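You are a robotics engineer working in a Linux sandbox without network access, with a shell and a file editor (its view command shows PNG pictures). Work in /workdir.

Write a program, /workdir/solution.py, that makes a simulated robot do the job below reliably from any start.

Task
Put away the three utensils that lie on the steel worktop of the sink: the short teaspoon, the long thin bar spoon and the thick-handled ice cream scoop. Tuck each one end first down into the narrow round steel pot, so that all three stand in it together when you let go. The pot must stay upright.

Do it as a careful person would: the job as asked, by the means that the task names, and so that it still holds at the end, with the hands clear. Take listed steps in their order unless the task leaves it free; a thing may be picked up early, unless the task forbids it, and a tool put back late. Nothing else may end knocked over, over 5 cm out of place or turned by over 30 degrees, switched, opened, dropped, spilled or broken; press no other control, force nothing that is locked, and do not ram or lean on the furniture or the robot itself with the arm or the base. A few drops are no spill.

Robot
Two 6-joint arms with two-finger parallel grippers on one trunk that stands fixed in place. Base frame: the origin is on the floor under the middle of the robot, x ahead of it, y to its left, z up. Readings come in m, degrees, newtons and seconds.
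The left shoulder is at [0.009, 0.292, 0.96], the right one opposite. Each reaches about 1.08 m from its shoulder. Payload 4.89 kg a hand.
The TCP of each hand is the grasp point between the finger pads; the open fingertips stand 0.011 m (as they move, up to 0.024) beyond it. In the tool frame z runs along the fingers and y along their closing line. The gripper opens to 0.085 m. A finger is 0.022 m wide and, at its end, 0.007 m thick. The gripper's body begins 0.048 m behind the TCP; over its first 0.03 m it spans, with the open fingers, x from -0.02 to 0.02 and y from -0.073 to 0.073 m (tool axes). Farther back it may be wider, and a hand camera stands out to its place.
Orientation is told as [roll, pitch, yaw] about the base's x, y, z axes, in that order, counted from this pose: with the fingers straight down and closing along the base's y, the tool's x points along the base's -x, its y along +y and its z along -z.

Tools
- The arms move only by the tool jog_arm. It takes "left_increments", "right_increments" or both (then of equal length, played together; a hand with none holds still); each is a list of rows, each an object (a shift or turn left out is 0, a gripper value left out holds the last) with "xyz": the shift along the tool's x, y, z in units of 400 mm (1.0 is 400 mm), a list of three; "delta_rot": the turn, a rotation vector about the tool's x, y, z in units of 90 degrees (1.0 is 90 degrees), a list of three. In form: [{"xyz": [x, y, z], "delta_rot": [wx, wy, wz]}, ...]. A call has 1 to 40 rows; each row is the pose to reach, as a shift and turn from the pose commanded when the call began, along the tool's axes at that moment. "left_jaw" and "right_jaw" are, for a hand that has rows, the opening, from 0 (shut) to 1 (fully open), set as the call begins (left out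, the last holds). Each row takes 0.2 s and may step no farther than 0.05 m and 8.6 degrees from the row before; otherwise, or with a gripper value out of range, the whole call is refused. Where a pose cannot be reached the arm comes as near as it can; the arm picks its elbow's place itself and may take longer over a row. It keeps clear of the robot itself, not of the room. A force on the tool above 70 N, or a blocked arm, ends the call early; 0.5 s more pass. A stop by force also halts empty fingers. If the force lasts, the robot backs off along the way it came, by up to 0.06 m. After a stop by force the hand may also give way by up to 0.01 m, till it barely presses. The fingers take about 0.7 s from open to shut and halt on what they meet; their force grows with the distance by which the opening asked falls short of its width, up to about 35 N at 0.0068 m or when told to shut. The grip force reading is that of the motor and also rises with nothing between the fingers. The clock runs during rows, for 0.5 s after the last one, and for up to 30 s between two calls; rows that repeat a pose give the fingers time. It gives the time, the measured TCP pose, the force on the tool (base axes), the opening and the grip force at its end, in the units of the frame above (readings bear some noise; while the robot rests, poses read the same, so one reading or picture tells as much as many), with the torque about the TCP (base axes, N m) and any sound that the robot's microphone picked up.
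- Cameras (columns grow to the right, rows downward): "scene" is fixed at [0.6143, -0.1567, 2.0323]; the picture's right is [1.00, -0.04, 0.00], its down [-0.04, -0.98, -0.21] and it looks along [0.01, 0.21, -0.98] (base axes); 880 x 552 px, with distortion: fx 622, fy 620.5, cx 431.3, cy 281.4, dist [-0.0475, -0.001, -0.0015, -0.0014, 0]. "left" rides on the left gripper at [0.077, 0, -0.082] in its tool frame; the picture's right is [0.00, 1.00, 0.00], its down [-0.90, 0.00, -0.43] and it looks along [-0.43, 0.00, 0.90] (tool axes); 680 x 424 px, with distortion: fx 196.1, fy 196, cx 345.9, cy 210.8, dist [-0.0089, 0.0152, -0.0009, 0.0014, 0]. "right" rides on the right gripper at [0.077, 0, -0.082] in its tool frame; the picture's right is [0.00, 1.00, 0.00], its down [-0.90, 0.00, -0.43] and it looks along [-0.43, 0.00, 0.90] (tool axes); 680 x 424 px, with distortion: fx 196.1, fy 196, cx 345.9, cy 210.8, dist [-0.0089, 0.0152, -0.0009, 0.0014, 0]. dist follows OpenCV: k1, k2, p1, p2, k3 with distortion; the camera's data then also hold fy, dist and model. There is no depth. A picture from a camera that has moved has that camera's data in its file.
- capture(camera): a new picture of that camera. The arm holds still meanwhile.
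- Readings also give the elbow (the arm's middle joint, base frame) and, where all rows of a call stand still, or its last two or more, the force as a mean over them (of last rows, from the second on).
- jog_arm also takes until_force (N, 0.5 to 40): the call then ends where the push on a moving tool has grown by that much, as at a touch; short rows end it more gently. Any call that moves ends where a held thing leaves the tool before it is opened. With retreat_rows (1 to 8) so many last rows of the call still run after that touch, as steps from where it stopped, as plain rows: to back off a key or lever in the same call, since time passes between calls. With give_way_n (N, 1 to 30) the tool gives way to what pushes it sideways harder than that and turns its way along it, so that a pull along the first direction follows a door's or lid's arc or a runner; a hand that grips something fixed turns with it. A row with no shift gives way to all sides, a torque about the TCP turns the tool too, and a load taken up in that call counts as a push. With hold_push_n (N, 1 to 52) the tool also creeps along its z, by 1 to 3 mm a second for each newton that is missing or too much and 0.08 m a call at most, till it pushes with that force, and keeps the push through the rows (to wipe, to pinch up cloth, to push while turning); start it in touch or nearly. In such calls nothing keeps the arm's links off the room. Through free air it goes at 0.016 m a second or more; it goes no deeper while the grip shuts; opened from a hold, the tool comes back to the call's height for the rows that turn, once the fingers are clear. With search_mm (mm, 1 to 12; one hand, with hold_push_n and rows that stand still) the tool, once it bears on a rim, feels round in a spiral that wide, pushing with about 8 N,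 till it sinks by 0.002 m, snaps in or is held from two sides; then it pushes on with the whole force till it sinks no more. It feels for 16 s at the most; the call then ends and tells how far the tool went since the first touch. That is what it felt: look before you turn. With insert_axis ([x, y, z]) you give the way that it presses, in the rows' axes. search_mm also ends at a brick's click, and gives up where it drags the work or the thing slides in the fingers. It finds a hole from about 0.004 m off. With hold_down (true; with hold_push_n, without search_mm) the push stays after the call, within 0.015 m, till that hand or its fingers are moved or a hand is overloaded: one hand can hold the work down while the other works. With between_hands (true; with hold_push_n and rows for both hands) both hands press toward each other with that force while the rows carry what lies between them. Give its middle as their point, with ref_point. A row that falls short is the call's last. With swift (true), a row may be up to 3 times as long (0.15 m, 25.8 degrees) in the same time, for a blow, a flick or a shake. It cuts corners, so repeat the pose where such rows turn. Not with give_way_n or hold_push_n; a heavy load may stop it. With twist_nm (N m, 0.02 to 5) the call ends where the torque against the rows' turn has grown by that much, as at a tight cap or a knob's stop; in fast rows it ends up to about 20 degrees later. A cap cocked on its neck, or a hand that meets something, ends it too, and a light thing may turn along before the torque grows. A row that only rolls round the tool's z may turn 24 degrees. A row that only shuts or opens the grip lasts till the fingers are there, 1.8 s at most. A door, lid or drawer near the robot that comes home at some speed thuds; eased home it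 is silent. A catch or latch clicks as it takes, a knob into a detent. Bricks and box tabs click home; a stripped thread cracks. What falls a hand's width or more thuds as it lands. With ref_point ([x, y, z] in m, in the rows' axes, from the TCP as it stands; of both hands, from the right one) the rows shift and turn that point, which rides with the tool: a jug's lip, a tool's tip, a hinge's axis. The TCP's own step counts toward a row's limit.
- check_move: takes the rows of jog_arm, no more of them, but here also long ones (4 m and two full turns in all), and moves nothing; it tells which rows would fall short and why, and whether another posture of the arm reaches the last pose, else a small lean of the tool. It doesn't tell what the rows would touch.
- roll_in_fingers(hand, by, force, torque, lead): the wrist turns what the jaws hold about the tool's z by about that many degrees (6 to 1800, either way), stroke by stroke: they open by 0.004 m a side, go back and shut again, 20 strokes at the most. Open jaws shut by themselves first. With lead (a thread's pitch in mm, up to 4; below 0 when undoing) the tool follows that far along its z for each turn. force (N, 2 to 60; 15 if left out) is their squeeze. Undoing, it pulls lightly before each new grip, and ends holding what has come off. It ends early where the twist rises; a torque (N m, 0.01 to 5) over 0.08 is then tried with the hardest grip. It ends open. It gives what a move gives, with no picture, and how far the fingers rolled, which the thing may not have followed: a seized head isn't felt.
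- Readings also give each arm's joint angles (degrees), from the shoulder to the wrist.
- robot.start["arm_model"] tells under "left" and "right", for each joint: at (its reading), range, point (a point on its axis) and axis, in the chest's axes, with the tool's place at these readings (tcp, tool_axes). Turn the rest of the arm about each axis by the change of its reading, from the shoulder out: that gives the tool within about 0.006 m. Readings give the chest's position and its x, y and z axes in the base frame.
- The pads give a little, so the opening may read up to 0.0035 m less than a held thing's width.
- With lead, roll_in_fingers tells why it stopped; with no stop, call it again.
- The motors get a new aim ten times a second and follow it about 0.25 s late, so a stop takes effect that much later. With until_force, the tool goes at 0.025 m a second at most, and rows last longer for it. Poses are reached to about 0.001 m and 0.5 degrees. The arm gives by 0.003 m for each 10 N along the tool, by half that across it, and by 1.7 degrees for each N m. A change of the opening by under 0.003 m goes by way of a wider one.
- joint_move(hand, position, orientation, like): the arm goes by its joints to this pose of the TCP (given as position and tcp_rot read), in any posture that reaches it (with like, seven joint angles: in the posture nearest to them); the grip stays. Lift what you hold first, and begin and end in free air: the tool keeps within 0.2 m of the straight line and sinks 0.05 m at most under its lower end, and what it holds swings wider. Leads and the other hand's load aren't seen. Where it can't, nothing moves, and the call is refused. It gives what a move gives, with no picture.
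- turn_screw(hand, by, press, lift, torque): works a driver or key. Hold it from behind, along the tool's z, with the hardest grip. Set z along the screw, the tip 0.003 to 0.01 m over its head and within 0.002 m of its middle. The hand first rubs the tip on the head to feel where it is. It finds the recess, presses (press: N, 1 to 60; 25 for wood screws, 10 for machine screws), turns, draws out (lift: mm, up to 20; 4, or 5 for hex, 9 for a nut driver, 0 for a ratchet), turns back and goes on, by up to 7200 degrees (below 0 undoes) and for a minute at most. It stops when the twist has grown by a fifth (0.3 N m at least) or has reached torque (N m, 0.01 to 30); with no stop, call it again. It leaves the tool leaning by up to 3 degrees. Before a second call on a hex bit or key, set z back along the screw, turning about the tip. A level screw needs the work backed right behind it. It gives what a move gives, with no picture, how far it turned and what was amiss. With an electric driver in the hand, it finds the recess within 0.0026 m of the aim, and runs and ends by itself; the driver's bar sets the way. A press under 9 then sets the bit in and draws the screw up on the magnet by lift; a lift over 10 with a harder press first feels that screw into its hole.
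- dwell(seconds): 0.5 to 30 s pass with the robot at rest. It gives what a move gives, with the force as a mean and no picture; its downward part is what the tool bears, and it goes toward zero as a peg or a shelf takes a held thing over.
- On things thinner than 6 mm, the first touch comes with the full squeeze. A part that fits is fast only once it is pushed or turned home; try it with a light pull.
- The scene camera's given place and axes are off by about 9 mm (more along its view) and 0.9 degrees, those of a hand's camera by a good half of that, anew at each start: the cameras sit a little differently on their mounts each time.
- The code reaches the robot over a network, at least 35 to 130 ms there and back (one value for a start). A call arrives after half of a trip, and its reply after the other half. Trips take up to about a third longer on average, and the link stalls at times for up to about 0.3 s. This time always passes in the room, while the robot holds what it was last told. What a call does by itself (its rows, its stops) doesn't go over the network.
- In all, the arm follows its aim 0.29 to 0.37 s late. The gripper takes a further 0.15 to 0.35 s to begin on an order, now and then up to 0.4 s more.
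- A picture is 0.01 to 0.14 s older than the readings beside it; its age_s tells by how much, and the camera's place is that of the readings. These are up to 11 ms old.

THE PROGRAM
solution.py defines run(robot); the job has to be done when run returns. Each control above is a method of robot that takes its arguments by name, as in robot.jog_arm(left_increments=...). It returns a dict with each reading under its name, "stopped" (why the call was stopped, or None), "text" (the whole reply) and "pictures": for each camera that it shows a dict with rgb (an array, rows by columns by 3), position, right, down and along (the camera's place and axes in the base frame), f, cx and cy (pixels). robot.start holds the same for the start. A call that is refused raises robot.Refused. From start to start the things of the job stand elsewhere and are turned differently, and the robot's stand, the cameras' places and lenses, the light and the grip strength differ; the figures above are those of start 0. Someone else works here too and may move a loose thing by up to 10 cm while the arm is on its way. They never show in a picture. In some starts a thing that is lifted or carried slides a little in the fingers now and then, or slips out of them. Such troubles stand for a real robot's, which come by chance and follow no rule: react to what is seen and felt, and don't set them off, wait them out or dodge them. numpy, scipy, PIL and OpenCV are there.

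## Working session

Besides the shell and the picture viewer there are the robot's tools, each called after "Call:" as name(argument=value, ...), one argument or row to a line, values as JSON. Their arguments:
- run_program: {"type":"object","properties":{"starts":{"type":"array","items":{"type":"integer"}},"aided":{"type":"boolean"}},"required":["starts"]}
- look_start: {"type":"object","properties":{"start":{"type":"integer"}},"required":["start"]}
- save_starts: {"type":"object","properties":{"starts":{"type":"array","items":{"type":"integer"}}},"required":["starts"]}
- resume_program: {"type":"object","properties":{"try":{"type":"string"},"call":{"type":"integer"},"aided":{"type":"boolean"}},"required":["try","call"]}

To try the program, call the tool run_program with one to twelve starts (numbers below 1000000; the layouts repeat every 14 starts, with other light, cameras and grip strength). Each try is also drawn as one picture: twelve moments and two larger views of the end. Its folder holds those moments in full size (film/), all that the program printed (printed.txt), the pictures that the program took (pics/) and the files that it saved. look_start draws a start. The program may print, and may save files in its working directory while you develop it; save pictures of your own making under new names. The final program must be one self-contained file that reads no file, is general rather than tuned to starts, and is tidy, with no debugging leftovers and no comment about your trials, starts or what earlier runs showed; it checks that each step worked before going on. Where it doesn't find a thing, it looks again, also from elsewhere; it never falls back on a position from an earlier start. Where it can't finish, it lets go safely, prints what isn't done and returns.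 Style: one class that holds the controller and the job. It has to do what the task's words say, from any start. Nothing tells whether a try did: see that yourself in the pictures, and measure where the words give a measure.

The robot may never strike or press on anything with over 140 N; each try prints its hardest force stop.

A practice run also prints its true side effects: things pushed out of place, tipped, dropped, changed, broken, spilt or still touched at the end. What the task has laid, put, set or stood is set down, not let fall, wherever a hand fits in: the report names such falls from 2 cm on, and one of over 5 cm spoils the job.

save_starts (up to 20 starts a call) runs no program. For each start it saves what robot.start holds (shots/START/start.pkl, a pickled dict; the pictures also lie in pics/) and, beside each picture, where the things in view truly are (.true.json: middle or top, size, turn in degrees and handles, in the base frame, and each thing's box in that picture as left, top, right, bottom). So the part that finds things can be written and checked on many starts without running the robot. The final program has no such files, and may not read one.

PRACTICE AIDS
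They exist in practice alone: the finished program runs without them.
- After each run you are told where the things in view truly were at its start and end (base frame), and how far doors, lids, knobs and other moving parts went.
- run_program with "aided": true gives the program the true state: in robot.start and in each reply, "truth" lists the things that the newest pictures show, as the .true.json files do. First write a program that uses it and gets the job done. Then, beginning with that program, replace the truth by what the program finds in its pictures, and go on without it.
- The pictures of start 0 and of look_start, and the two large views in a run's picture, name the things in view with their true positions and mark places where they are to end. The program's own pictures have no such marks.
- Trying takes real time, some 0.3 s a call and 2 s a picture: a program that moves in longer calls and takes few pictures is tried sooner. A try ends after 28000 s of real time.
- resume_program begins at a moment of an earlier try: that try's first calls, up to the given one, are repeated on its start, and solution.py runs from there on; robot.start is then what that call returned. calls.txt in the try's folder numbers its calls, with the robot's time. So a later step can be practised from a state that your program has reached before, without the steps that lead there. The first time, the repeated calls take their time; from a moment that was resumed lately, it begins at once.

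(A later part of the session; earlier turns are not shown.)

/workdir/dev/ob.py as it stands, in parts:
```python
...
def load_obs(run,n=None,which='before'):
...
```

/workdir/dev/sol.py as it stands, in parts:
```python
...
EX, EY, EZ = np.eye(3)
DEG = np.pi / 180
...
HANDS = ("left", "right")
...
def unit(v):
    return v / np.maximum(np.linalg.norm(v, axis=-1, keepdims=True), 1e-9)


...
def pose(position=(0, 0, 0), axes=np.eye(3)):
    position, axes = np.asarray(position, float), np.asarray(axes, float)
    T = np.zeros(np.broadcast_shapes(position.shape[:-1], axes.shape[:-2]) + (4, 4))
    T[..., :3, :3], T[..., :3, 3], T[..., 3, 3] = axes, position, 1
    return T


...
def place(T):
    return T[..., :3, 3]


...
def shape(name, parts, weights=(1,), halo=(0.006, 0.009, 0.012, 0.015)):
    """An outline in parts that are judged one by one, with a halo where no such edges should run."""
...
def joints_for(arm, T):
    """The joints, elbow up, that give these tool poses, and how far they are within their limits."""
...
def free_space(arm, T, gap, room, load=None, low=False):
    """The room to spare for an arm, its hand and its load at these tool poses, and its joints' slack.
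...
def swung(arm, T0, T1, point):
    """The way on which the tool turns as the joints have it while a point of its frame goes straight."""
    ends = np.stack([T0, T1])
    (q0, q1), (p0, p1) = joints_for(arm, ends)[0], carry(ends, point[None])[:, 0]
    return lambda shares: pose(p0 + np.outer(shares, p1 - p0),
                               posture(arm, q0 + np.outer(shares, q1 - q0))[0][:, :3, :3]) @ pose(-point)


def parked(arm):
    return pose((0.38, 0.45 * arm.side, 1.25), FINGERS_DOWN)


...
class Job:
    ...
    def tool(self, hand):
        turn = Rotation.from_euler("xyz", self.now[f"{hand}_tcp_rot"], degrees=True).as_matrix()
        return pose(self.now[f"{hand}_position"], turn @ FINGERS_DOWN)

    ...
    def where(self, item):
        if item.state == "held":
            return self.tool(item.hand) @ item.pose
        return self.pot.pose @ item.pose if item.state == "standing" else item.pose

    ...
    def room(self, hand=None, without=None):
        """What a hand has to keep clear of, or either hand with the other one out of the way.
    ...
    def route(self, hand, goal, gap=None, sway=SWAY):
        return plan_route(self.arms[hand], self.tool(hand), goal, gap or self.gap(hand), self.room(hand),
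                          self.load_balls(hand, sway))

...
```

Call:
run_program(
  starts=[0,1,3,12],
  aided=true,
)

```text
start 0: the program ran to its end; ended at 273 s after 102 calls; force stops 0; side effects: none; picture: runs/011_start0/film.png
truly, at the start (base frame, m): ice cream scoop middle [0.874, -0.265, 0.923], turned -179.0 degrees; steel spoon pot middle [0.846, -0.108, 0.96], turned -103.0 degrees; teaspoon middle [0.753, 0.303, 0.917], turned 127.0 degrees; bar spoon middle [0.738, -0.04, 0.914], turned 104.0 degrees
truly, at the end (base frame, m): ice cream scoop middle [0.865, -0.117, 0.999], turned -35.0 degrees; steel spoon pot middle [0.846, -0.108, 0.96], turned -103.0 degrees; teaspoon middle [0.832, -0.125, 0.994], turned -78.0 degrees; bar spoon middle [0.866, -0.15, 1.042], turned -43.0 degrees
truly, parts that move: spray bottle trigger turns from 0 (shut) to 20 (open) degrees: -0 at the start, -0 to -0 on the way, -0 at the end; top sink unit drawer slides from 0 (shut) to 475 (open) mm: 0 at the start, 0 to 0 on the way, 0 at the end; second sink unit drawer slides from 0 (shut) to 475 (open) mm: 0 at the start, 0 to 0 on the way, 0 at the end
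-3, 0, -10] taken d[-3,-3,4] a3
  plan cost 1.0 lean 21 dir -43 tool az 40 el 6 v [-27, -5, -1, -29, -14, -12] foot z 0.008
  obs012 [52] t=152.0 left p:l d[1,0,0] e4 | i:s d[-2,2,1] a3 az-37 el62 | b:h d[2,1,1] a1  p0.82
    fit004 held bar 0.45 [0.27, 0.58] d[4,1,7] a2 [-4, 0, 6, -2, 0, 1] taken d[-2,-3,4] a4
    [56] t=164.3 right rows 34 pos [0.8544, -0.1768, 1.1067] F [-1.0, 0.3, 0.5] gap 0.0041 :: stopped in row 34 (right hand) 
UNLOAD in pot [56] foot [-24.  -5.  16.]
  obs013 [61] t=175.7 left p:l d[1,0,0] e5  p0.88
  obs014 [63] t=178.6 left p:l d[1,0,0] e6  p0.76
    fit005 standing ice 0.60 [0.61, 0.49] d[-2,2,2] a7 
    fit006 standing bar 0.65 [0.69, 0.54] d[2,1,1] a2 
CHECKED p:l d[1,0,0] e6 | i:s d[-2,2,2] a7 az-42 el66 | b:s d[2,1,1] a2 az-43 el61 truth pot [0.846, -0.108, 0.96]
  obs015 [65] t=186.9 left i:s d[-2,2,2] a7 az-42 el66 | b:s d[2,1,1] a2 az-43 el61 | t:l d[0,1,0] a0 e2  t0.31/0.83
PICK teaspoon left (0.008, 0, False) cost 0.0 t=186.9
  obs016 [67] t=195.4 left i:s d[-2,2,2] a7 az-42 el66 | b:s d[2,1,1] a2 az-43 el61 | t:l d[1,1,0] a1 e2  t0.83
  obs017 [69] t=197.5 left i:s d[-2,2,2] a7 az-42 el66 | b:s d[2,1,1] a2 az-43 el61 | t:l d[0,0,0] a0 e2  t0.74
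  obs018 [75] t=206.3 left i:s d[-2,2,2] a7 az-42 el66 | b:s d[2,1,1] a2 az-43 el61  t0.38/0.34
  width 0.0057
  plan cost 3.5 lean 15 dir -42 tool az -65 el 18 v [-22, 16, -11, 5, -16, 3] foot z 0.043
  obs019 [81] t=226.1 right p:l d[-1,-1,0] e4 | i:s d[-4,0,2] a7 az-42 el66 | b:s d[0,0,1] a2 az-43 el61  p0.60
    fit007 held tea 0.46 [0.52, 0.31] d[0,-2,0] a3 [0, -1, 3, 5, 0, 2] taken d[0,-1,1] a3
  plan cost 3.5 lean 17 dir -53 tool az -62 el 16 v [-24, 14, -13, 0, -18, 3] foot z 0.045
  obs020 [84] t=228.6 right p:l d[-1,-1,0] e4 | i:s d[-4,0,2] a7 az-42 el66 | b:s d[-1,-1,1] a2 az-43 el61 | t:h d[0,-2,0] a3  p0.65
    fit008 held tea 0.52 [0.56, 0.4] d[-1,-1,-1] a2 [1, -1, 2, 4, 0, 0] taken d[0,0,1] a3
UNLOAD in pot [89] foot [-24.  14.  45.]
  obs021 [99] t=258.8 right p:l d[-2,0,0] e5  p0.62
  obs022 [101] t=261.4 right p:l d[-1,0,0] e5  p0.63
    fit009 standing ice 0.59 [0.49, 0.58] d[-5,1,3] a5 
    fit010 standing bar 0.65 [0.47, 0.73] d[0,1,3] a1 
    fit011 standing tea 0.38 [0.04, 0.41] d[1,11,-14] a10 
CHECKED p:l d[-1,0,0] e5 | i:s d[-5,1,3] a5 az-42 el62 | b:s d[0,1,3] a1 az-44 el61 | t:s d[1,11,-14] a10 az-91 el60 truth pot [0.846, -0.108, 0.96]
END t 272.6 cpu 75 {'pot': 'lying', 'ice cream scoop': 'standing', 'bar spoon': 'standing', 'teaspoon': 'standing'}

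start 1: the program ran to its end; ended at 457 s after 169 calls; force stops 0; side effects: spoon is still touched; picture: runs/011_start1/film.png
truly, at the start (base frame, m): ice cream scoop middle [0.875, -0.051, 0.923], turned 151.0 degrees; steel spoon pot middle [0.931, 0.297, 0.96], turned 30.0 degrees; teaspoon middle [0.712, 0.367, 0.917], turned 149.0 degrees; bar spoon middle [0.652, 0.129, 0.914], turned -84.0 degrees
truly, at the end (base frame, m): ice cream scoop middle [0.948, 0.307, 0.998], turned 30.0 degrees; steel spoon pot middle [0.931, 0.297, 0.96], turned 30.0 degrees; teaspoon middle [0.783, 0.206, 1.09], turned 60.0 degrees; bar spoon middle [0.954, 0.334, 1.044], turned 32.0 degrees; spray bottle trigger middle [1.038, -0.054, 1.135], turned to -0.0 degrees (shut 0.0, open 20.0); spray bottle middle [1.05, -0.089, 1.045], turned -70.0 degrees
truly, parts that move: spray bottle trigger turns from 0 (shut) to 20 (open) degrees: -0 at the start, -0 to -0 on the way, -0 at the end; top sink unit drawer slides from 0 (shut) to 475 (open) mm: 0 at the start, 0 to 0 on the way, 0 at the end; second sink unit drawer slides from 0 (shut) to 475 (open) mm: 0 at the start, 0 to 0 on the way, 0 at the end; third sink unit drawer slides from 0 (shut) to 475 (open) mm: 0 at the start, 0 to 0 on the way, 0 at the end; tap spout turns from 0 (shut) to 60 (open) degrees: 0 at the start, 0 to 0 on the way, 0 at the end; tap lever turns from 0 (shut) to 40 (open) degrees: 0 at the start, 0 to 0 on the way, 0 at the end
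 i:s d[-1,-4,2] a11 az17 el67  p0.48/0.48 b0.39/0.39
  obs045 [164] t=443.0 right p:l d[-1,-2,0] e5 | i:s d[-1,-4,2] a11 az17 el67  p0.74 b0.22/0.20
  obs046 [166] t=448.3 right i:s d[-1,-4,2] a11 az17 el67  b0.20/0.15
  obs047 [168] t=455.4 right p:l d[-2,-2,0] e4 | i:s d[-1,-3,2] a11 az17 el67 | b:l d[-78,90,-131] a111 e22  p0.73 b0.47/0.47
CHECKED p:l d[-2,-2,0] e4 | i:s d[-1,-3,2] a11 az17 el67 truth pot [0.931, 0.297, 0.96]
no free way for the right hand
LAY DOWN
no free way for the right hand
LAY DOWN
no free way for the right hand
LAY DOWN
no free way for the right hand
LAY DOWN
no free way for the right hand
LAY DOWN
no free way for the right hand
LAY DOWN
no free way for the right hand
LAY DOWN
no free way for the right hand
LAY DOWN
no free way for the right hand
LAY DOWN
no free way for the right hand
LAY DOWN
no free way for the right hand
LAY DOWN
no free way for the right hand
LAY DOWN
no free way for the right hand
LAY DOWN
no free way for the right hand
LAY DOWN
no free way for the right hand
LAY DOWN
no free way for the right hand
LAY DOWN
no free way for the right hand
LAY DOWN
no free way for the right hand
LAY DOWN
no free way for the right hand
LAY DOWN
no free way for the right hand
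LAY DOWN
no free way for the right hand
LAY DOWN
no free way for the right hand
LAY DOWN
no free way for the right hand
LAY DOWN
no free way for the right hand
LAY DOWN
no free way for the right hand
LAY DOWN
no free way for the right hand
LAY DOWN
no free way for the right hand
LAY DOWN
no free way for the right hand
LAY DOWN
no free way for the right hand
LAY DOWN
no free way for the right hand
LAY DOWN
no free way for the right hand
LAY DOWN
no free way for the right hand
LAY DOWN
no free way for the right hand
LAY DOWN
no free way for the right hand
LAY DOWN
no free way for the right hand
LAY DOWN
no free way for the right hand
LAY DOWN
no free way for the right hand
LAY DOWN
no free way for the right hand
LAY DOWN
no free way for the right hand
LAY DOWN
no free way for the right hand
LAY DOWN
no free way for the right hand
LAY DOWN
no free way for the right hand
LAY DOWN
no free way for the right hand
LAY DOWN
no free way for the right hand
LAY DOWN
no free way for the right hand
LAY DOWN
no free way for the right hand
Not confirmed: the bar spoon was let go in the pot, but could not be seen there.
Not done: the teaspoon is not in the pot.
END t 455.4 cpu 151 {'pot': 'lying', 'ice cream scoop': 'standing', 'bar spoon': 'standing', 'teaspoon': 'held'}

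start 3: the program ran to its end; ended at 524 s after 177 calls; force stops 0; side effects: none; picture: runs/011_start3/film.png
truly, at the start (base frame, m): ice cream scoop middle [0.771, -0.209, 0.923], turned 118.0 degrees; steel spoon pot middle [0.684, 0.081, 0.96], turned 58.0 degrees; teaspoon middle [0.958, 0.178, 0.917], turned 22.0 degrees; bar spoon middle [0.634, -0.153, 0.914], turned 98.0 degrees
truly, at the end (base frame, m): ice cream scoop middle [0.703, 0.074, 0.998], turned -14.0 degrees; steel spoon pot middle [0.684, 0.081, 0.96], turned 58.0 degrees; teaspoon middle [0.685, 0.089, 0.979], turned -60.0 degrees; bar spoon middle [0.716, 0.054, 1.046], turned -11.0 degrees
truly, parts that move: top sink unit drawer slides from 0 (shut) to 475 (open) mm: 0 at the start, 0 to 0 on the way, 0 at the end; spray bottle trigger turns from 0 (shut) to 20 (open) degrees: -0 at the start, -0 to -0 on the way, -0 at the end; second sink unit drawer slides from 0 (shut) to 475 (open) mm: 0 at the start, 0 to 0 on the way, 0 at the end; tap spout turns from 0 (shut) to 60 (open) degrees: 0 at the start, 0 to 0 on the way, 0 at the end; tap lever turns from 0 (shut) to 40 (open) degrees: 0 at the start, 0 to 0 on the way, 0 at the end
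2 az-13 el64 | t:l d[-101,17,-62] a109 e6 truth pot [0.684, 0.081, 0.96]
PICK teaspoon left (0.008, 28, True) cost 0.6 t=343.8
  obs029 [124] t=361.7 left i:s d[-7,3,3] a8 az-16 el67 | b:s d[-4,0,2] a2 az-13 el64  t0.12/0.44
the teaspoon is not where it was
  obs030 [126] t=366.5 left p:l d[-2,-1,0] e3 | i:s d[-7,2,3] a8 az-16 el67 | b:s d[-4,0,2] a2 az-13 el64  p0.62 t0.32/0.29
  obs031 [130] t=378.4 right i:s d[-7,2,3] a8 az-16 el67 | b:s d[-4,0,2] a2 az-13 el64  p0.14/0.30 t0.44/0.23
  obs032 [133] t=387.6 left i:s d[-7,2,3] a8 az-16 el67 | b:s d[-4,0,2] a2 az-13 el64  t0.33/0.33
  obs033 [135] t=390.8 left i:s d[-7,2,3] a8 az-16 el67 | b:s d[-4,0,2] a2 az-13 el64  t0.34/0.33
  obs034 [137] t=395.6 left i:s d[-7,2,3] a8 az-16 el67 | b:s d[-4,0,2] a2 az-13 el64  t0.32/0.28
  obs035 [139] t=403.1 left i:s d[-7,2,3] a8 az-16 el67 | b:s d[-4,0,2] a2 az-13 el64  t0.31/0.18
  obs036 [141] t=410.0 left i:s d[-7,2,3] a8 az-16 el67 | b:s d[-4,0,2] a2 az-13 el64  t0.38/0.37
  obs037 [143] t=414.3 left i:s d[-7,2,3] a8 az-16 el67 | b:s d[-4,0,2] a2 az-13 el64  t0.20/0.17
  obs038 [145] t=421.5 left i:s d[-7,2,3] a8 az-16 el67 | b:s d[-4,0,2] a2 az-13 el64  t0.31/0.28
  obs039 [147] t=429.5 left i:s d[-7,2,3] a8 az-16 el67 | b:s d[-4,0,2] a2 az-13 el64  t0.36/0.30
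the teaspoon was not found
  obs040 [149] t=435.2 left p:l d[-1,2,0] e3 | i:s d[-7,5,3] a8 az-16 el67 | b:s d[-4,2,2] a2 az-13 el64  p0.73 t0.29/0.29
  obs041 [153] t=446.3 right i:s d[-7,5,3] a8 az-16 el67 | b:s d[-4,2,2] a2 az-13 el64  t0.43/0.43
  obs042 [156] t=455.4 left i:s d[-7,5,3] a8 az-16 el67 | b:s d[-4,2,2] a2 az-13 el64  t0.41/0.40
  obs043 [160] t=467.5 right i:s d[-7,5,3] a8 az-16 el67 | b:s d[-4,2,2] a2 az-13 el64  t0.44/0.42
  obs044 [162] t=474.6 right i:s d[-7,5,3] a8 az-16 el67 | b:s d[-4,2,2] a2 az-13 el64  t0.40/0.38
  obs045 [164] t=478.2 right i:s d[-7,5,3] a8 az-16 el67 | b:s d[-4,2,2] a2 az-13 el64  t0.20/0.20
  obs046 [166] t=484.2 right i:s d[-7,5,3] a8 az-16 el67 | b:s d[-4,2,2] a2 az-13 el64  t0.33/0.30
  obs047 [168] t=490.8 right i:s d[-7,5,3] a8 az-16 el67 | b:s d[-4,2,2] a2 az-13 el64  t0.28/0.27
  obs048 [172] t=504.5 right i:s d[-7,5,3] a8 az-16 el67 | b:s d[-4,2,2] a2 az-13 el64  t0.29/0.20
  obs049 [176] t=518.0 left i:s d[-7,5,3] a8 az-16 el67 | b:s d[-4,2,2] a2 az-13 el64  t0.39/0.37
the teaspoon was not found
Not done: the teaspoon is not in the pot.
END t 524.1 cpu 141 {'pot': 'lying', 'ice cream scoop': 'standing', 'bar spoon': 'standing', 'teaspoon': 'missing'}

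start 12: the program ran to its end; ended at 290 s after 116 calls; force stops 0; side effects: none; picture: runs/011_start12/film.png
truly, at the start (base frame, m): ice cream scoop middle [0.792, -0.261, 0.923], turned -121.0 degrees; steel spoon pot middle [0.667, 0.118, 0.96], turned -27.0 degrees; teaspoon middle [0.717, 0.282, 0.917], turned 155.0 degrees; bar spoon middle [0.664, -0.14, 0.914], turned 89.0 degrees
truly, at the end (base frame, m): ice cream scoop middle [0.686, 0.127, 0.998], turned 19.0 degrees; steel spoon pot middle [0.667, 0.118, 0.96], turned -27.0 degrees; teaspoon middle [0.668, 0.122, 0.997], turned 39.0 degrees; bar spoon middle [0.711, 0.111, 1.043], turned 15.0 degrees
truly, parts that move: top sink unit drawer slides from 0 (shut) to 475 (open) mm: 0 at the start, 0 to 0 on the way, 0 at the end; spray bottle trigger turns from 0 (shut) to 20 (open) degrees: -0 at the start, -0 to -0 on the way, -0 at the end; second sink unit drawer slides from 0 (shut) to 475 (open) mm: 0 at the start, 0 to 0 on the way, 0 at the end
[1, 0, 2, -5, 0, 2] taken d[-1,-5,4] a5
  plan cost 1.4 lean 19 dir 12 tool az 65 el 17 v [-9, -27, 22, -20, -1, -19] foot z 0.008
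  obs017 [66] t=168.0 left p:l d[-1,-1,0] e4 | i:s d[-4,-3,1] a7 az17 el65 | b:h d[1,1,2] a1 | t:l d[0,0,0] a2 e6  p0.67 t0.58
    fit008 held bar 0.50 [0.55, 0.35] d[1,0,3] a1 [0, 0, 1, -4, 0, 19] taken d[-1,-5,4] a5
    [71] t=182.2 right rows 10 pos [0.7138, 0.0877, 1.112] F [0.6, 1.0, 0.3] gap 0.0041 :: stopped in row 6 (right hand): 
UNLOAD in pot [71] foot [ -6. -24.  11.]
  obs018 [76] t=193.9 left p:l d[-1,-1,0] e5 | t:l d[1,-2,0] a1 e5  p0.73 t0.78
  obs019 [78] t=197.3 left p:l d[1,0,0] e5 | t:l d[1,-2,0] a1 e5  p0.70 t0.61
    fit009 standing ice 0.60 [0.51, 0.58] d[-3,-3,1] a6 
    fit010 standing bar 0.53 [0.57, 0.4] d[1,0,0] a1 
CHECKED p:l d[1,0,0] e5 | i:s d[-3,-3,1] a6 az13 el64 | b:s d[1,0,0] a1 az14 el63 | t:l d[1,-2,0] a1 e5 truth pot [0.667, 0.118, 0.96]
PICK teaspoon left (0.008, 0, True) cost 0.0 t=197.3
  obs020 [80] t=210.9 left i:s d[-3,-3,1] a6 az13 el64 | b:s d[1,0,0] a1 az14 el63 | t:l d[1,-1,0] a2 e3  t0.86
  obs021 [82] t=213.0 left i:s d[-3,-3,1] a6 az13 el64 | b:s d[1,0,0] a1 az14 el63 | t:l d[1,0,0] a2 e2  t0.77
  obs022 [89] t=223.6 left i:s d[-3,-3,1] a6 az13 el64 | b:s d[1,0,0] a1 az14 el63 | t:l d[1,0,0] a1 e2  t0.79
  width 0.0061
  plan cost 3.4 lean 16 dir 48 tool az 16 el 18 v [-16, -22, -5, -10, -11, -12] foot z 0.043
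  obs023 [94] t=241.6 right p:l d[0,0,0] e4 | i:s d[-4,-3,1] a6 az13 el64 | b:s d[0,-1,0] a1 az14 el63  p0.67
    fit011 held tea 0.50 [0.57, 0.3] d[2,0,-3] a4 [-1, 0, 3, -6, 0, 7] taken d[0,0,-1] a6
  plan cost 3.8 lean 20 dir 52 tool az 17 el 15 v [-20, -19, -8, -4, -14, -11] foot z 0.048
  obs024 [97] t=244.2 right p:l d[0,0,0] e4 | i:s d[-4,-3,1] a6 az13 el64 | b:s d[0,-1,0] a1 az14 el63 | t:h d[2,1,-2] a1  p0.73
    fit012 held tea 0.51 [0.5, 0.42] d[1,0,-1] a1 [0, 0, 2, -5, 0, -4] taken d[0,0,0] a5
UNLOAD in pot [102] foot [-20. -18.  47.]
  obs025 [113] t=276.6 right p:l d[0,0,0] e5  p0.77
  obs026 [115] t=279.6 right p:l d[0,0,0] e4  p0.79
    fit013 standing ice 0.59 [0.59, 0.49] d[-1,-1,1] a1 
    fit014 standing bar 0.54 [0.49, 0.54] d[0,-1,2] a0 
    fit015 standing tea 0.43 [0.45, 0.22] d[-4,13,-8] a9 
CHECKED p:l d[0,0,0] e4 | i:s d[-1,-1,1] a1 az18 el59 | b:s d[0,-1,2] a0 az14 el63 | t:s d[-4,13,-8] a9 az40 el67 truth pot [0.667, 0.118, 0.96]
END t 289.5 cpu 78 {'pot': 'lying', 'ice cream scoop': 'standing', 'bar spoon': 'standing', 'teaspoon': 'standing'}
```

```bash
cd /workdir; cat > dev/pr.sh <<'E'
#!/bin/sh
# compact print: drops the repeated standing reports in obs lines
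sed -E '/^  obs/ s/(\| )?[ibt]:s d\[[^]]*\] a[0-9]+ az-?[0-9]+ el[0-9]+ ?//g; /^  obs/ s/(\| )?[ibt]:s az-?[0-9]+ el[0-9]+ ?//g' /workdir/runs/$(printf %03d ${1%.*})_start${1#*.}/printed.txt | cut -c1-210
E
chmod +x dev/pr.sh; dev/pr.sh 11.1 | head -110 | tail -88
```

```text
PICK bar spoon left (0.02, 0, False) cost 0.0 t=98.8
  obs009 [38] t=110.3 left | b:l d[1,-7,-1] a1 e2  b0.63
  obs010 [40] t=112.4 left | b:l d[2,-4,-1] a2 e2  b0.51/0.51
  obs011 [47] t=123.8 left  b0.27/0.24
  width 0.0039
  plan cost 1.8 lean 17 dir 31 tool az -30 el 8 v [-24, 15, 0, 29, -15, 12] foot z 0.008
  obs012 [53] t=143.2 right p:l d[-3,-1,0] e5 | t:l d[0,-1,0] a0 e4  p0.72 t0.70
    fit004 held bar 0.54 [0.52, 0.49] d[-2,0,-1] a0 [6, 0, -2, -1, 0, -4] taken d[1,0,4] a1
  plan cost 1.8 lean 17 dir 32 tool az -30 el 9 v [-24, 15, -1, 30, -14, 14] foot z 0.008
  obs013 [56] t=146.7 right p:l d[-3,-1,0] e5 | b:h d[-2,0,-2] a1 | t:l d[0,-1,0] a0 e4  p0.69 t0.63
    fit005 held bar 0.51 [0.48, 0.49] d[1,1,7] a1 [-3, 0, -1, -1, 0, -4] taken d[1,0,3] a2
  plan cost 1.8 lean 17 dir 33 tool az -30 el 9 v [-24, 15, -1, 30, -14, 14] foot z 0.008
  obs014 [59] t=149.9 right p:l d[-3,-1,0] e5 | b:h d[1,2,7] a0 | t:l d[0,-1,0] a0 e4  p0.68 t0.61
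    fit006 held bar 0.54 [0.53, 0.48] d[-2,0,-4] a1 [9, 0, -1, -1, 0, -3] taken d[1,1,4] a1
  plan cost 1.8 lean 17 dir 33 tool az -30 el 9 v [-25, 15, -1, 30, -14, 14] foot z 0.008
  obs015 [62] t=153.1 right p:l d[-3,-1,0] e5 | b:h d[-2,-1,-4] a1 | t:l d[0,-1,0] a0 e4  p0.65 t0.65
    fit007 held bar 0.52 [0.51, 0.47] d[0,1,6] a0 [-3, 0, -2, -1, 0, -2] taken d[1,0,3] a1
  plan cost 1.8 lean 17 dir 33 tool az -31 el 9 v [-25, 15, -1, 30, -14, 14] foot z 0.008
  obs016 [65] t=156.3 right p:l d[-3,-1,0] e5 | b:h d[0,1,7] a0 | t:l d[0,-1,0] a0 e4  p0.70 t0.59
    fit008 held bar 0.50 [0.49, 0.45] d[0,1,5] a0 [-1, 0, -2, -1, 0, 3] taken d[1,0,4] a1
    [70] t=169.8 left rows 11 pos [0.9274, 0.3477, 1.079] F [0.3, -0.7, 0.3] gap 0.0039 :: stopped in row 4 (left hand):  
UNLOAD in pot [70] foot [-23.  16.  14.]
  obs017 [76] t=187.3 left p:l d[-2,2,0] e5 | t:l d[2,2,0] a1 e5  p0.59/0.59 t0.87
  obs018 [78] t=190.5 left p:l d[1,2,0] e6 | t:l d[1,1,0] a0 e5  p0.60/0.60 t0.94
    fit009 standing ice 0.56 [0.43, 0.59] d[-3,0,2] a5 
    fit010 standing bar 0.40 [0.26, 0.48] d[-2,1,1] a1 
CHECKED p:l d[1,2,0] e6 | i:s d[-3,0,2] a5 az29 el63 | b:s d[-2,1,1] a1 az34 el65 | t:l d[1,1,0] a0 e5 truth pot [0.931, 0.297, 0.96]
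PICK teaspoon left (0.008, 0, False) cost 0.0 t=190.5
  obs019 [80] t=201.5 left | t:l d[0,1,0] a1 e2  t0.65
  obs020 [82] t=203.5 left | t:l d[0,0,0] a1 e2  t0.51/0.53
  obs021 [87] t=211.6 left | t:l d[24,127,0] a129 e4  t0.62/0.35
the fingers did not get the teaspoon
  obs022 [91] t=218.2 left | t:l d[-1,1,0] a3 e4  t0.71/0.40
PICK teaspoon left (0.008, 0, True) cost 0.0 t=218.2
  obs023 [94] t=230.9 left | t:l d[1,-1,0] a3 e3  t0.79
  obs024 [96] t=232.9 left | t:l d[0,-1,0] a3 e2  t0.77
  obs025 [101] t=240.2 left | t:l d[-1,-1,0] a2 e2  t0.69
  width 0.0062
  plan cost 3.5 lean 15 dir 69 tool az 37 el 16 v [-6, -27, 0, -13, 1, -14] foot z 0.043
  obs026 [107] t=258.7 right p:l d[1,2,0] e6  p0.71
    fit011 held tea 0.50 [0.21, 0.57] d[-1,-1,0] a2 [0, 0, -2, 0, 0, 3] taken d[0,0,-1] a3
  obs027 [111] t=270.9 right p:l d[-4,-3,0] e7  p0.39/0.29
    fit012 held tea 0.50 [0.2, 0.54] d[0,-1,0] a3 [1, 0, -1, -1, 0, 0] taken d[0,0,-1] a3
  obs028 [114] t=274.1 right p:l d[-5,-5,0] e8  p0.44/0.57
    fit013 held tea 0.53 [0.16, 0.57] d[-1,-2,-1] a3 [0, 0, -2, 0, 0, 5] taken d[0,0,-1] a3
the teaspoon was not seen in line with the pot
  obs029 [118] t=280.7 right p:l d[-2,-2,0] e4  p0.67
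  obs030 [120] t=283.1 right p:l d[-2,-2,0] e4  p0.69
    fit014 standing ice 0.63 [0.63, 0.51] d[-1,-3,0] a5 
    fit015 standing bar 0.39 [0.35, 0.38] d[-1,-1,-1] a3 
CHECKED p:l d[-2,-2,0] e4 | i:s d[-1,-3,0] a5 az23 el61 | b:s d[-1,-1,-1] a3 az34 el62 truth pot [0.931, 0.297, 0.96]
  plan cost 3.1 lean 19 dir 65 tool az 38 el 21 v [-9, -25, 0, -7, -1, -5] foot z 0.042
  obs031 [126] t=305.7 right p:l d[-2,-2,0] e4  p0.74
    fit016 held tea 0.59 [0.13, 0.73] d[-1,-1,1] a1 [1, 0, -1, -1, 0, 6] taken d[0,0,0] a2
  obs032 [130] t=317.6 right p:l d[-2,-2,0] e4  p0.37/0.33
    fit017 held tea 0.62 [0.17, 0.76] d[-1,-1,1] a2 [1, 0, -1, -1, 0, -10] taken d[0,0,0] a2
  obs033 [133] t=320.9 right p:l d[-2,-2,0] e4  p0.58/0.58
    fit018 held tea 0.65 [0.27, 0.75] d[-1,-1,1] a2 [1, 0, -2, -1, 0, -7] taken d[0,-1,0] a2
  plan cost 3.1 lean 21 dir 64 tool az 39 el 23 v [-10, -25, -1, -6, -8, -9] foot z 0.044
  obs034 [136] t=323.8 right p:l d[-49,36,0] e8 | t:h d[-2,-1,1] a1  p0.32/0.62
    fit019 held tea 0.50 [0.08, 0.67] d[-1,-1,0] a0 [0, 0, -1, -1, 0, -2] taken d[0,0,0] a1
the pot has moved
  obs035 [140] t=332.3 right p:l d[-4,-2,0] e22  p0.55/0.27
  obs036 [142] t=338.5 right p:l d[-2,-1,0] e7  p0.81/0.81
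  obs037 [144] t=344.4 right p:l d[-1,-2,0] e4  p0.72
    fit020 standing ice 0.71 [0.42, 0.42, 0.78] d[-8,1,3] a14 
    fit021 standing bar 0.33 [0.38, 0.15, 0.35] d[-2,-4,1] a1 
  obs038 [146] t=354.6 right p:l d[-1,-2,0] e4  p0.63
    fit022 standing ice 0.64 [0.43, 0.42, 0.65, 0.54] d[-1,-2,0] a5 
    fit023 standing bar 0.34 [0.36, 0.18, 0.39, 0.3] d[-3,-5,0] a0 
  obs039 [149] t=372.2 right p:l d[-1,-2,0] e4  p0.79
    fit024 standing ice 0.62 [0.44, 0.41, 0.66, 0.55, 0.33] d[-1,-3,0] a4 
    fit025 standing bar 0.36 [0.37, 0.16, 0.39, 0.32, 0.35] d[-4,-6,0] a1 
  obs040 [152] t=391.6 right p:l d[-1,-2,0] e4  p0.61
    fit026 standing ice 0.60 [0.39, 0.35, 0.67, 0.52, 0.34, 0.49] d[-1,-3,2] a11 
    fit027 standing bar 0.35 [0.32, 0.15, 0.38, 0.32, 0.35, 0.35] d[-4,-5,-1] a0 
  obs041 [154] t=406.9 right p:l d[-1,-2,0] e5  p0.70 b0.34/0.28
  obs042 [158] t=426.1 right p:l d[-1,-2,0] e5  p0.39/0.45 b0.11/0.10
  obs043 [160] t=431.1 right  b0.19/0.18
  obs044 [162] t=437.6 right p:l d[-1,-2,0] e5  p0.48/0.48 b0.39/0.39
  obs045 [164] t=443.0 right p:l d[-1,-2,0] e5  p0.74 b0.22/0.20
  obs046 [166] t=448.3 right  b0.20/0.15
  obs047 [168] t=455.4 right p:l d[-2,-2,0] e4 | b:l d[-78,90,-131] a111 e22  p0.73 b0.47/0.47
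CHECKED p:l d[-2,-2,0] e4 | i:s d[-1,-3,2] a11 az17 el67 truth pot [0.931, 0.297, 0.96]
no free way for the right hand
LAY DOWN
no free way for the right hand
LAY DOWN
```

```bash
cd /workdir; dev/pr.sh 11.3 | head -75 | tail -52
```

```text
  obs010 [43] t=121.7 right  b0.32/0.23
  width 0.004
  plan cost 1.9 lean 15 dir -15 tool az 52 el 6 v [-19, -21, 5, -28, -15, -13] foot z 0.008
  obs011 [48] t=137.6 left p:l d[-3,0,0] e5 | t:l d[0,0,0] a2 e9  p0.74 t0.55
    fit003 held bar 0.35 [0.3, 0.41] d[-1,-1,2] a2 [3, 1, -2, 0, 0, 3] taken d[1,0,5] a2
  plan cost 1.7 lean 17 dir -19 tool az 48 el 6 v [-20, -20, 6, -29, -13, -14] foot z 0.008
  obs012 [51] t=141.5 left p:l d[-3,0,0] e5 | b:h d[-1,-1,2] a2 | t:l d[2,1,0] a2 e10  p0.69 t0.55
    fit004 held bar 0.47 [0.45, 0.45] d[-1,-1,0] a1 [6, 1, -2, 0, 0, 5] taken d[2,-1,5] a1
    [56] t=156.2 right rows 11 pos [0.704, 0.0261, 1.1135] F [-0.2, 0.7, 1.5] gap 0.004 :: stopped in row 9 (right hand): 
UNLOAD in pot [56] foot [-19. -20.   8.]
  obs013 [61] t=169.6 left p:l d[0,-2,0] e5 | t:l d[2,-1,0] a3 e8  p0.82 t0.57
  obs014 [63] t=172.8 left p:l d[1,-1,0] e5 | t:l d[2,-1,0] a3 e8  p0.76 t0.73
    fit005 standing ice 0.59 [0.5, 0.59] d[-3,0,3] a5 
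    fit006 standing bar 0.47 [0.4, 0.47] d[3,-2,0] a2 
CHECKED p:l d[1,-1,0] e5 | i:s d[-3,0,3] a5 az-17 el63 | b:s d[3,-2,0] a2 az-13 el64 | t:l d[2,-1,0] a3 e8 truth pot [0.684, 0.081, 0.96]
PICK teaspoon left (-0.025, -15, False) cost 0.2 t=172.8
  obs015 [65] t=189.4 left | t:l d[1,0,0] a2 e3  t0.54/0.54
  obs016 [67] t=192.3 left | t:l d[1,-1,0] a2 e3  t0.49/0.49
  obs017 [72] t=200.6 left  t0.39/0.17
  width 0.0082
LAY DOWN
UNLOAD [76] foot [118.  63.   2.]
PICK teaspoon left (0.008, 0, True) cost 0.0 t=217.9
  obs018 [81] t=235.1 left | t:l d[0,1,0] a2 e3  t0.74
  obs019 [83] t=237.2 left | t:l d[-1,1,0] a2 e2  t0.81
  obs020 [88] t=244.9 left | t:l d[-1,1,0] a3 e2  t0.52/0.36
  width 0.006
  plan cost 3.4 lean 17 dir -76 tool az -46 el 19 v [-5, 27, 0, 10, -1, 17] foot z 0.044
  obs021 [93] t=261.0 right p:l d[-1,-2,0] e4  p0.73
    fit007 held tea 0.68 [0.62, 0.6] d[1,0,-1] a2 [0, 0, 1, 1, 0, -2] taken d[0,1,-1] a2
  plan cost 3.3 lean 18 dir -76 tool az -46 el 21 v [-4, 27, 1, 9, -1, 18] foot z 0.044
  obs022 [96] t=263.7 right p:l d[-1,-3,0] e4 | t:h d[0,-1,-1] a3  p0.62
    fit008 held tea 0.57 [0.39, 0.6] d[0,-1,-1] a3 [0, 0, 1, 0, 0, 1] taken d[-1,0,-1] a3
UNLOAD in pot [101] foot [-3. 27. 44.]
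  obs023 [111] t=294.7 right p:l d[-1,-2,0] e5  p0.78
  obs024 [113] t=297.5 right p:l d[-1,-3,0] e5  p0.76
    fit009 standing ice 0.46 [0.46, 0.34] d[-7,0,2] a7 
    fit010 standing bar 0.44 [0.52, 0.28] d[-4,-3,1] a2 
    fit011 standing tea 0.32 [0.31, 0.02] d[-3,-18,-4] a19 
  obs025 [115] t=305.7 right p:l d[-1,-2,0] e5  p0.83
    fit012 standing ice 0.47 [0.5, 0.24, 0.46] d[-3,-1,4] a5 
    fit013 standing bar 0.45 [0.55, 0.29, 0.37] d[-3,-1,1] a2 
    fit014 standing tea 0.32 [0.28, -0.07, 0.29] d[9,-3,3] a10 
  obs026 [117] t=315.3 right p:l d[-1,-2,0] e5  p0.80
    fit015 standing ice 0.49 [0.43, 0.37, 0.45, 0.38] d[-8,1,4] a7 
    fit016 standing bar 0.43 [0.52, 0.3, 0.36, 0.33] d[-3,-1,2] a2 
    fit017 standing tea 0.30 [0.3, 0.05, -0.01, 0.02] d[-2,-17,-4] a20 
  obs027 [119] t=329.2 right p:l d[-1,-2,0] e5  p0.79
    fit018 standing ice 0.51 [0.44, 0.39, 0.47, 0.4, 0.4] d[-7,1,3] a8 
    fit019 standing bar 0.42 [0.54, 0.28, 0.33, 0.32, 0.32] d[-3,-1,2] a2 
    fit020 standing tea 0.36 [0.31, 0.0, 0.18, 0.02, 0.0] d[-2,-28,3] a16 
  obs028 [121] t=343.8 right p:l d[-1,-1,0] e5 | t:l d[-101,17,-62] a109 e6  p0.62 t0.72/0.71
```

```bash
cd /workdir/dev; python ob.py full 11.1:21 11.1:34 11.1:47 11.3:28; cp ../m0.png ../m1.png; python ob.py fit 11.1:11 11.1:16 11.1:19 11.1:21 11.3:14
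```

```text
(no output)
```

View /workdir/m1.png

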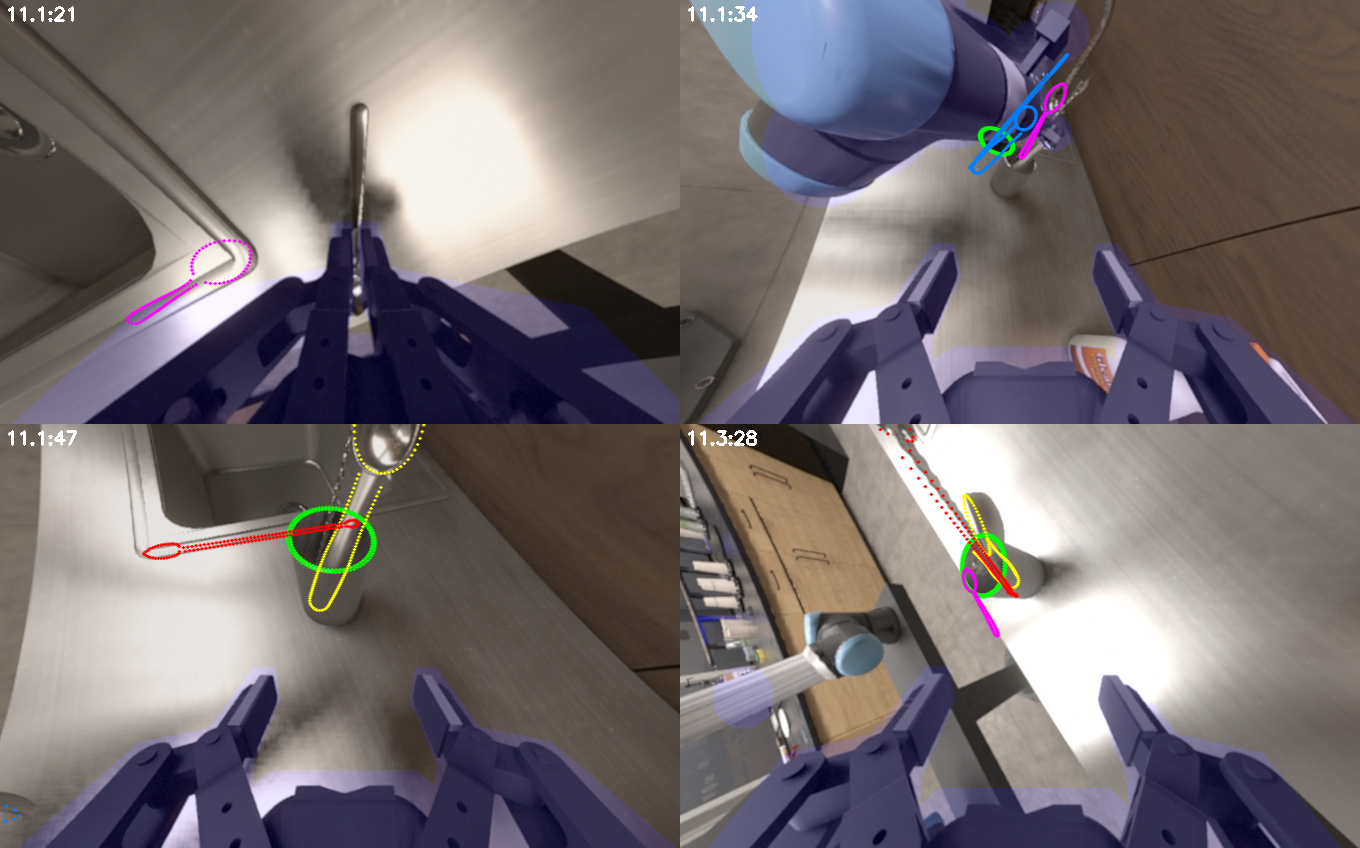

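View /workdir/m0.png

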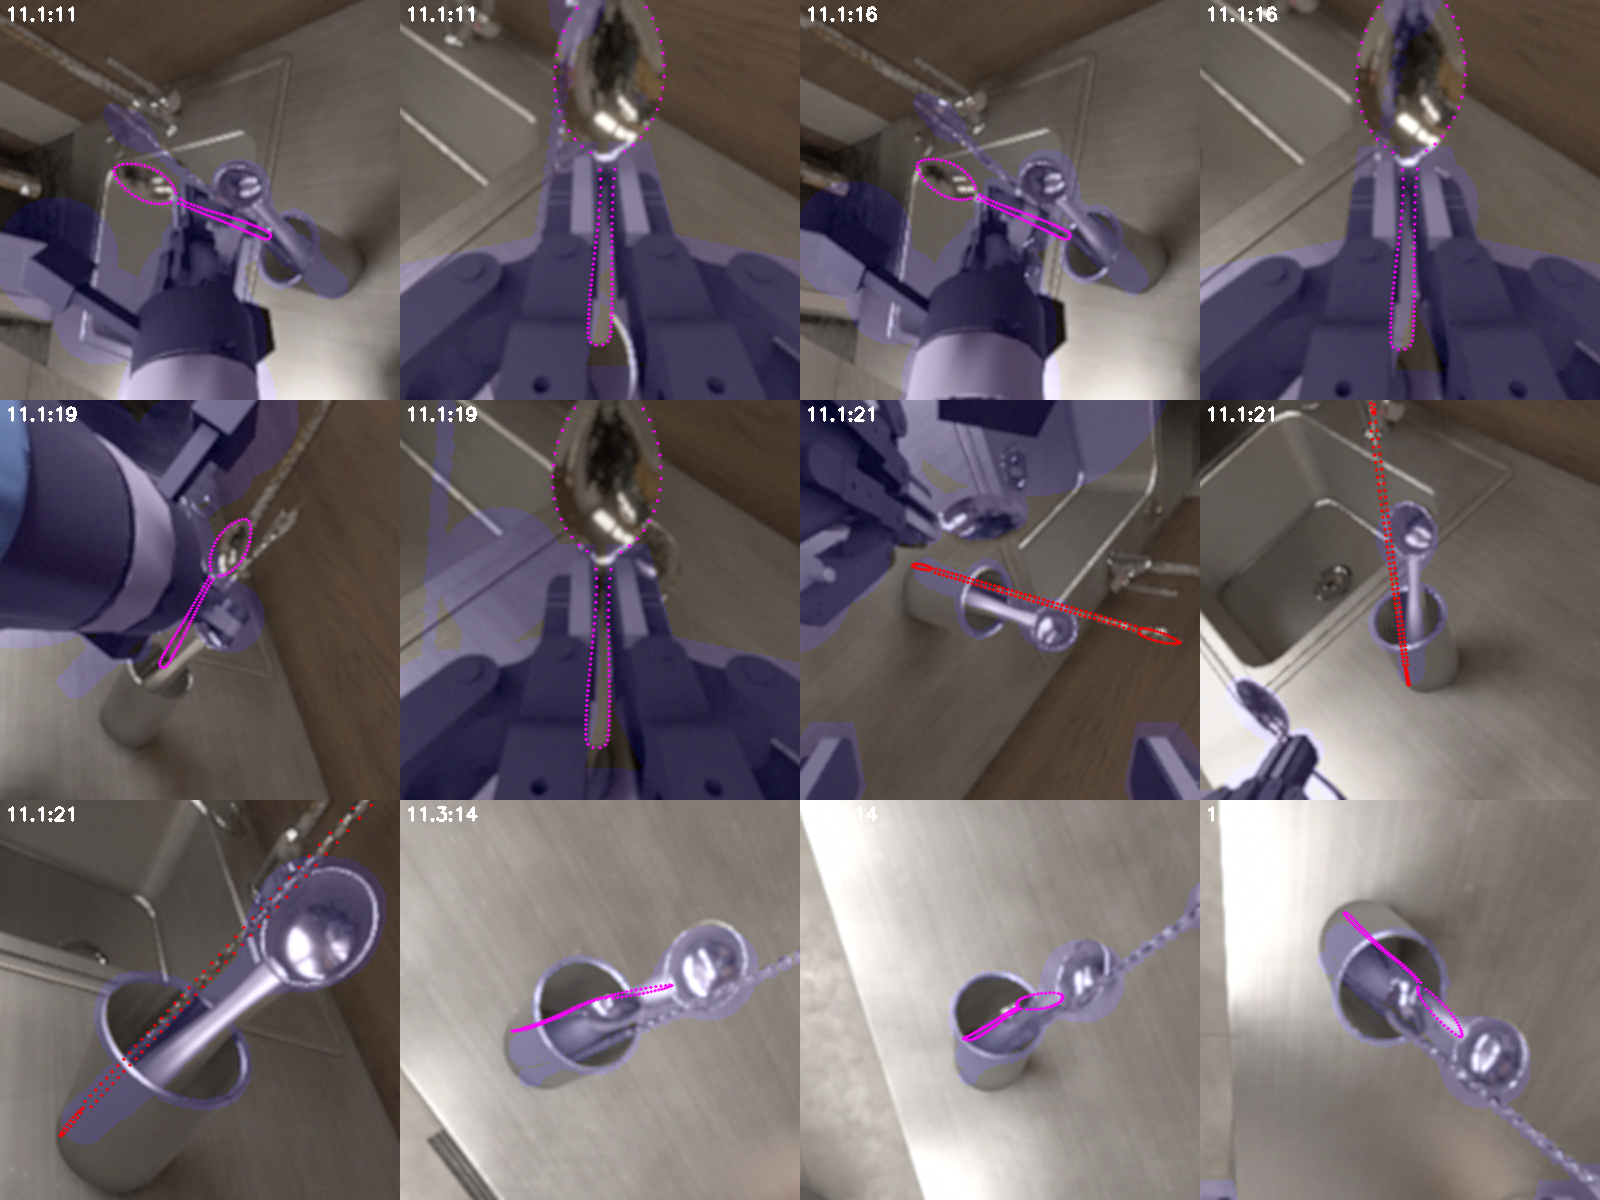

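```bash
cd /workdir/dev; cat > t20.py <<'E'
from ob import *
job,d=load_obs('11.1',47,'after')
job.orange[0,np.linalg.norm(job.spots[0]-[1.05,-0.089,0.91],axis=1).argmin()]=2
for it in job.items: print(it.shape.name,it.state,it.error,place(job.where(it)))
for h in HANDS: print(h,place(job.tool(h)),job.tool(h)[:3,2],joints_for(job.arms[h],job.tool(h)))
arm=job.arms['right']; room=job.room('right')
print(free_space(arm,np.stack([job.tool('right'),parked(arm)]),0.085,room))
print(job.route('right',parked(arm)))
T=job.tool('right'); inward=unit((arm.base-place(T))*[1,1,0])
for up,back in ((0.05, 0), (0.13, 0.03), (0.25, 0.1), (0.06, 0.15)):
    G=pose(up*EZ+back*inward)@T
    for a,b in((T,G),(G,parked(arm))):
        W=swung(arm,a,b,np.zeros(3))(np.linspace(0,1,14)); f,s=free_space(arm,W,0.085,room); print((f*1000).round(),(s/DEG).round())
E
python t20.py; python -c "
import cv2,glob
f=sorted(glob.glob('/workdir/runs/011_start1/film/*')); print(f)
cv2.imwrite('/workdir/m0.png',cv2.imread(f[-1]))"
```

```text
pot lying 0.003632560376354725 [0.93 0.3  0.91]
ice cream scoop standing 0 [0.94 0.29 1.  ]
bar spoon lying 0.0225 [0.88 0.42 0.91]
teaspoon held 0 [0.79 0.21 1.09]
left [0.77 0.2  1.1 ] [ 0.71  0.58 -0.39] (array([ 0.38,  0.57,  1.52,  2.94,  2.51, -2.37]), np.float64(0.19532849868217106))
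right [0.89 0.17 1.01] [ 0.34  0.66 -0.67] (array([0.37, 1.15, 0.48, 2.31, 1.05, 2.47]), np.float64(0.2157897934926422))
(array([0.03, 0.16]), array([0.22, 1.13]))
None
[25. 26. 27. 28. 29. 30. 30. 28. 25. 23. 21. 20. 18. 17.] [12. 12. 11. 11. 10. 10.  9.  9.  8.  8.  7.  6.  5.  5.]
[ 17.  -9.  19.  18.   2.  -1.  30.  84. 148. 178. 174. 170. 165. 162.] [ 5. 30. 43. 47. 50. 52. 54. 56. 58. 59. 60. 62. 63. 65.]
[25. 27. 29. 21. 14.  8.  4.  1.  1.  3.  4.  7. 11. 17.] [12. 13. 13. 13. 13. 12. 12. 12. 12. 11. 11. 10.  9.  8.]
[ 17.  -6.  14.  33.  27.  25.  56. 106. 166. 177. 174. 169. 165. 162.] [ 8. 30. 43. 46. 49. 52. 54. 56. 58. 59. 60. 61. 63. 65.]
[ 25.  28.  11.  -1.  -6. -10.  -4.   4.  16.  19.  19.  25.  28.  34.] [12. 14. 16. 17. 19. 19. 20. 20. 20. 19. 19. 18. 17. 15.]
[ 34.  53.  49.  48.  61.  93. 118. 156. 179. 176. 172. 169. 165. 162.] [15. 31. 42. 45. 48. 51. 53. 55. 57. 58. 60. 61. 63. 65.]
[25. 26. 25. 19. 14. 12. 10.  6.  1. -1. -1.  2.  8. 11.] [12. 18. 23. 27. 29. 29. 29. 30. 30. 30. 30. 30. 31. 31.]
[ 11.  10.  -5. -11.   3.  41.  89. 143. 176. 173. 169. 166. 164. 162.] [31. 37. 41. 44. 47. 50. 52. 54. 56. 58. 59. 61. 63. 65.]
['/workdir/runs/011_start1/film/00_0s.png', '/workdir/runs/011_start1/film/01_34s.png', '/workdir/runs/011_start1/film/02_62s.png', '/workdir/runs/011_start1/film/03_82s.png', '/workdir/runs/011_start1/film/04_110s.png', '/workdir/runs/011_start1/film/05_136s.png', '/workdir/runs/011_start1/film/06_180s.png', '/workdir/runs/011_start1/film/07_228s.png', '/workdir/runs/011_start1/film/08_271s.png', '/workdir/runs/011_start1/film/09_321s.png', '/workdir/runs/011_start1/film/10_416s.png', '/workdir/runs/011_start1/film/11_457s.png']
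```

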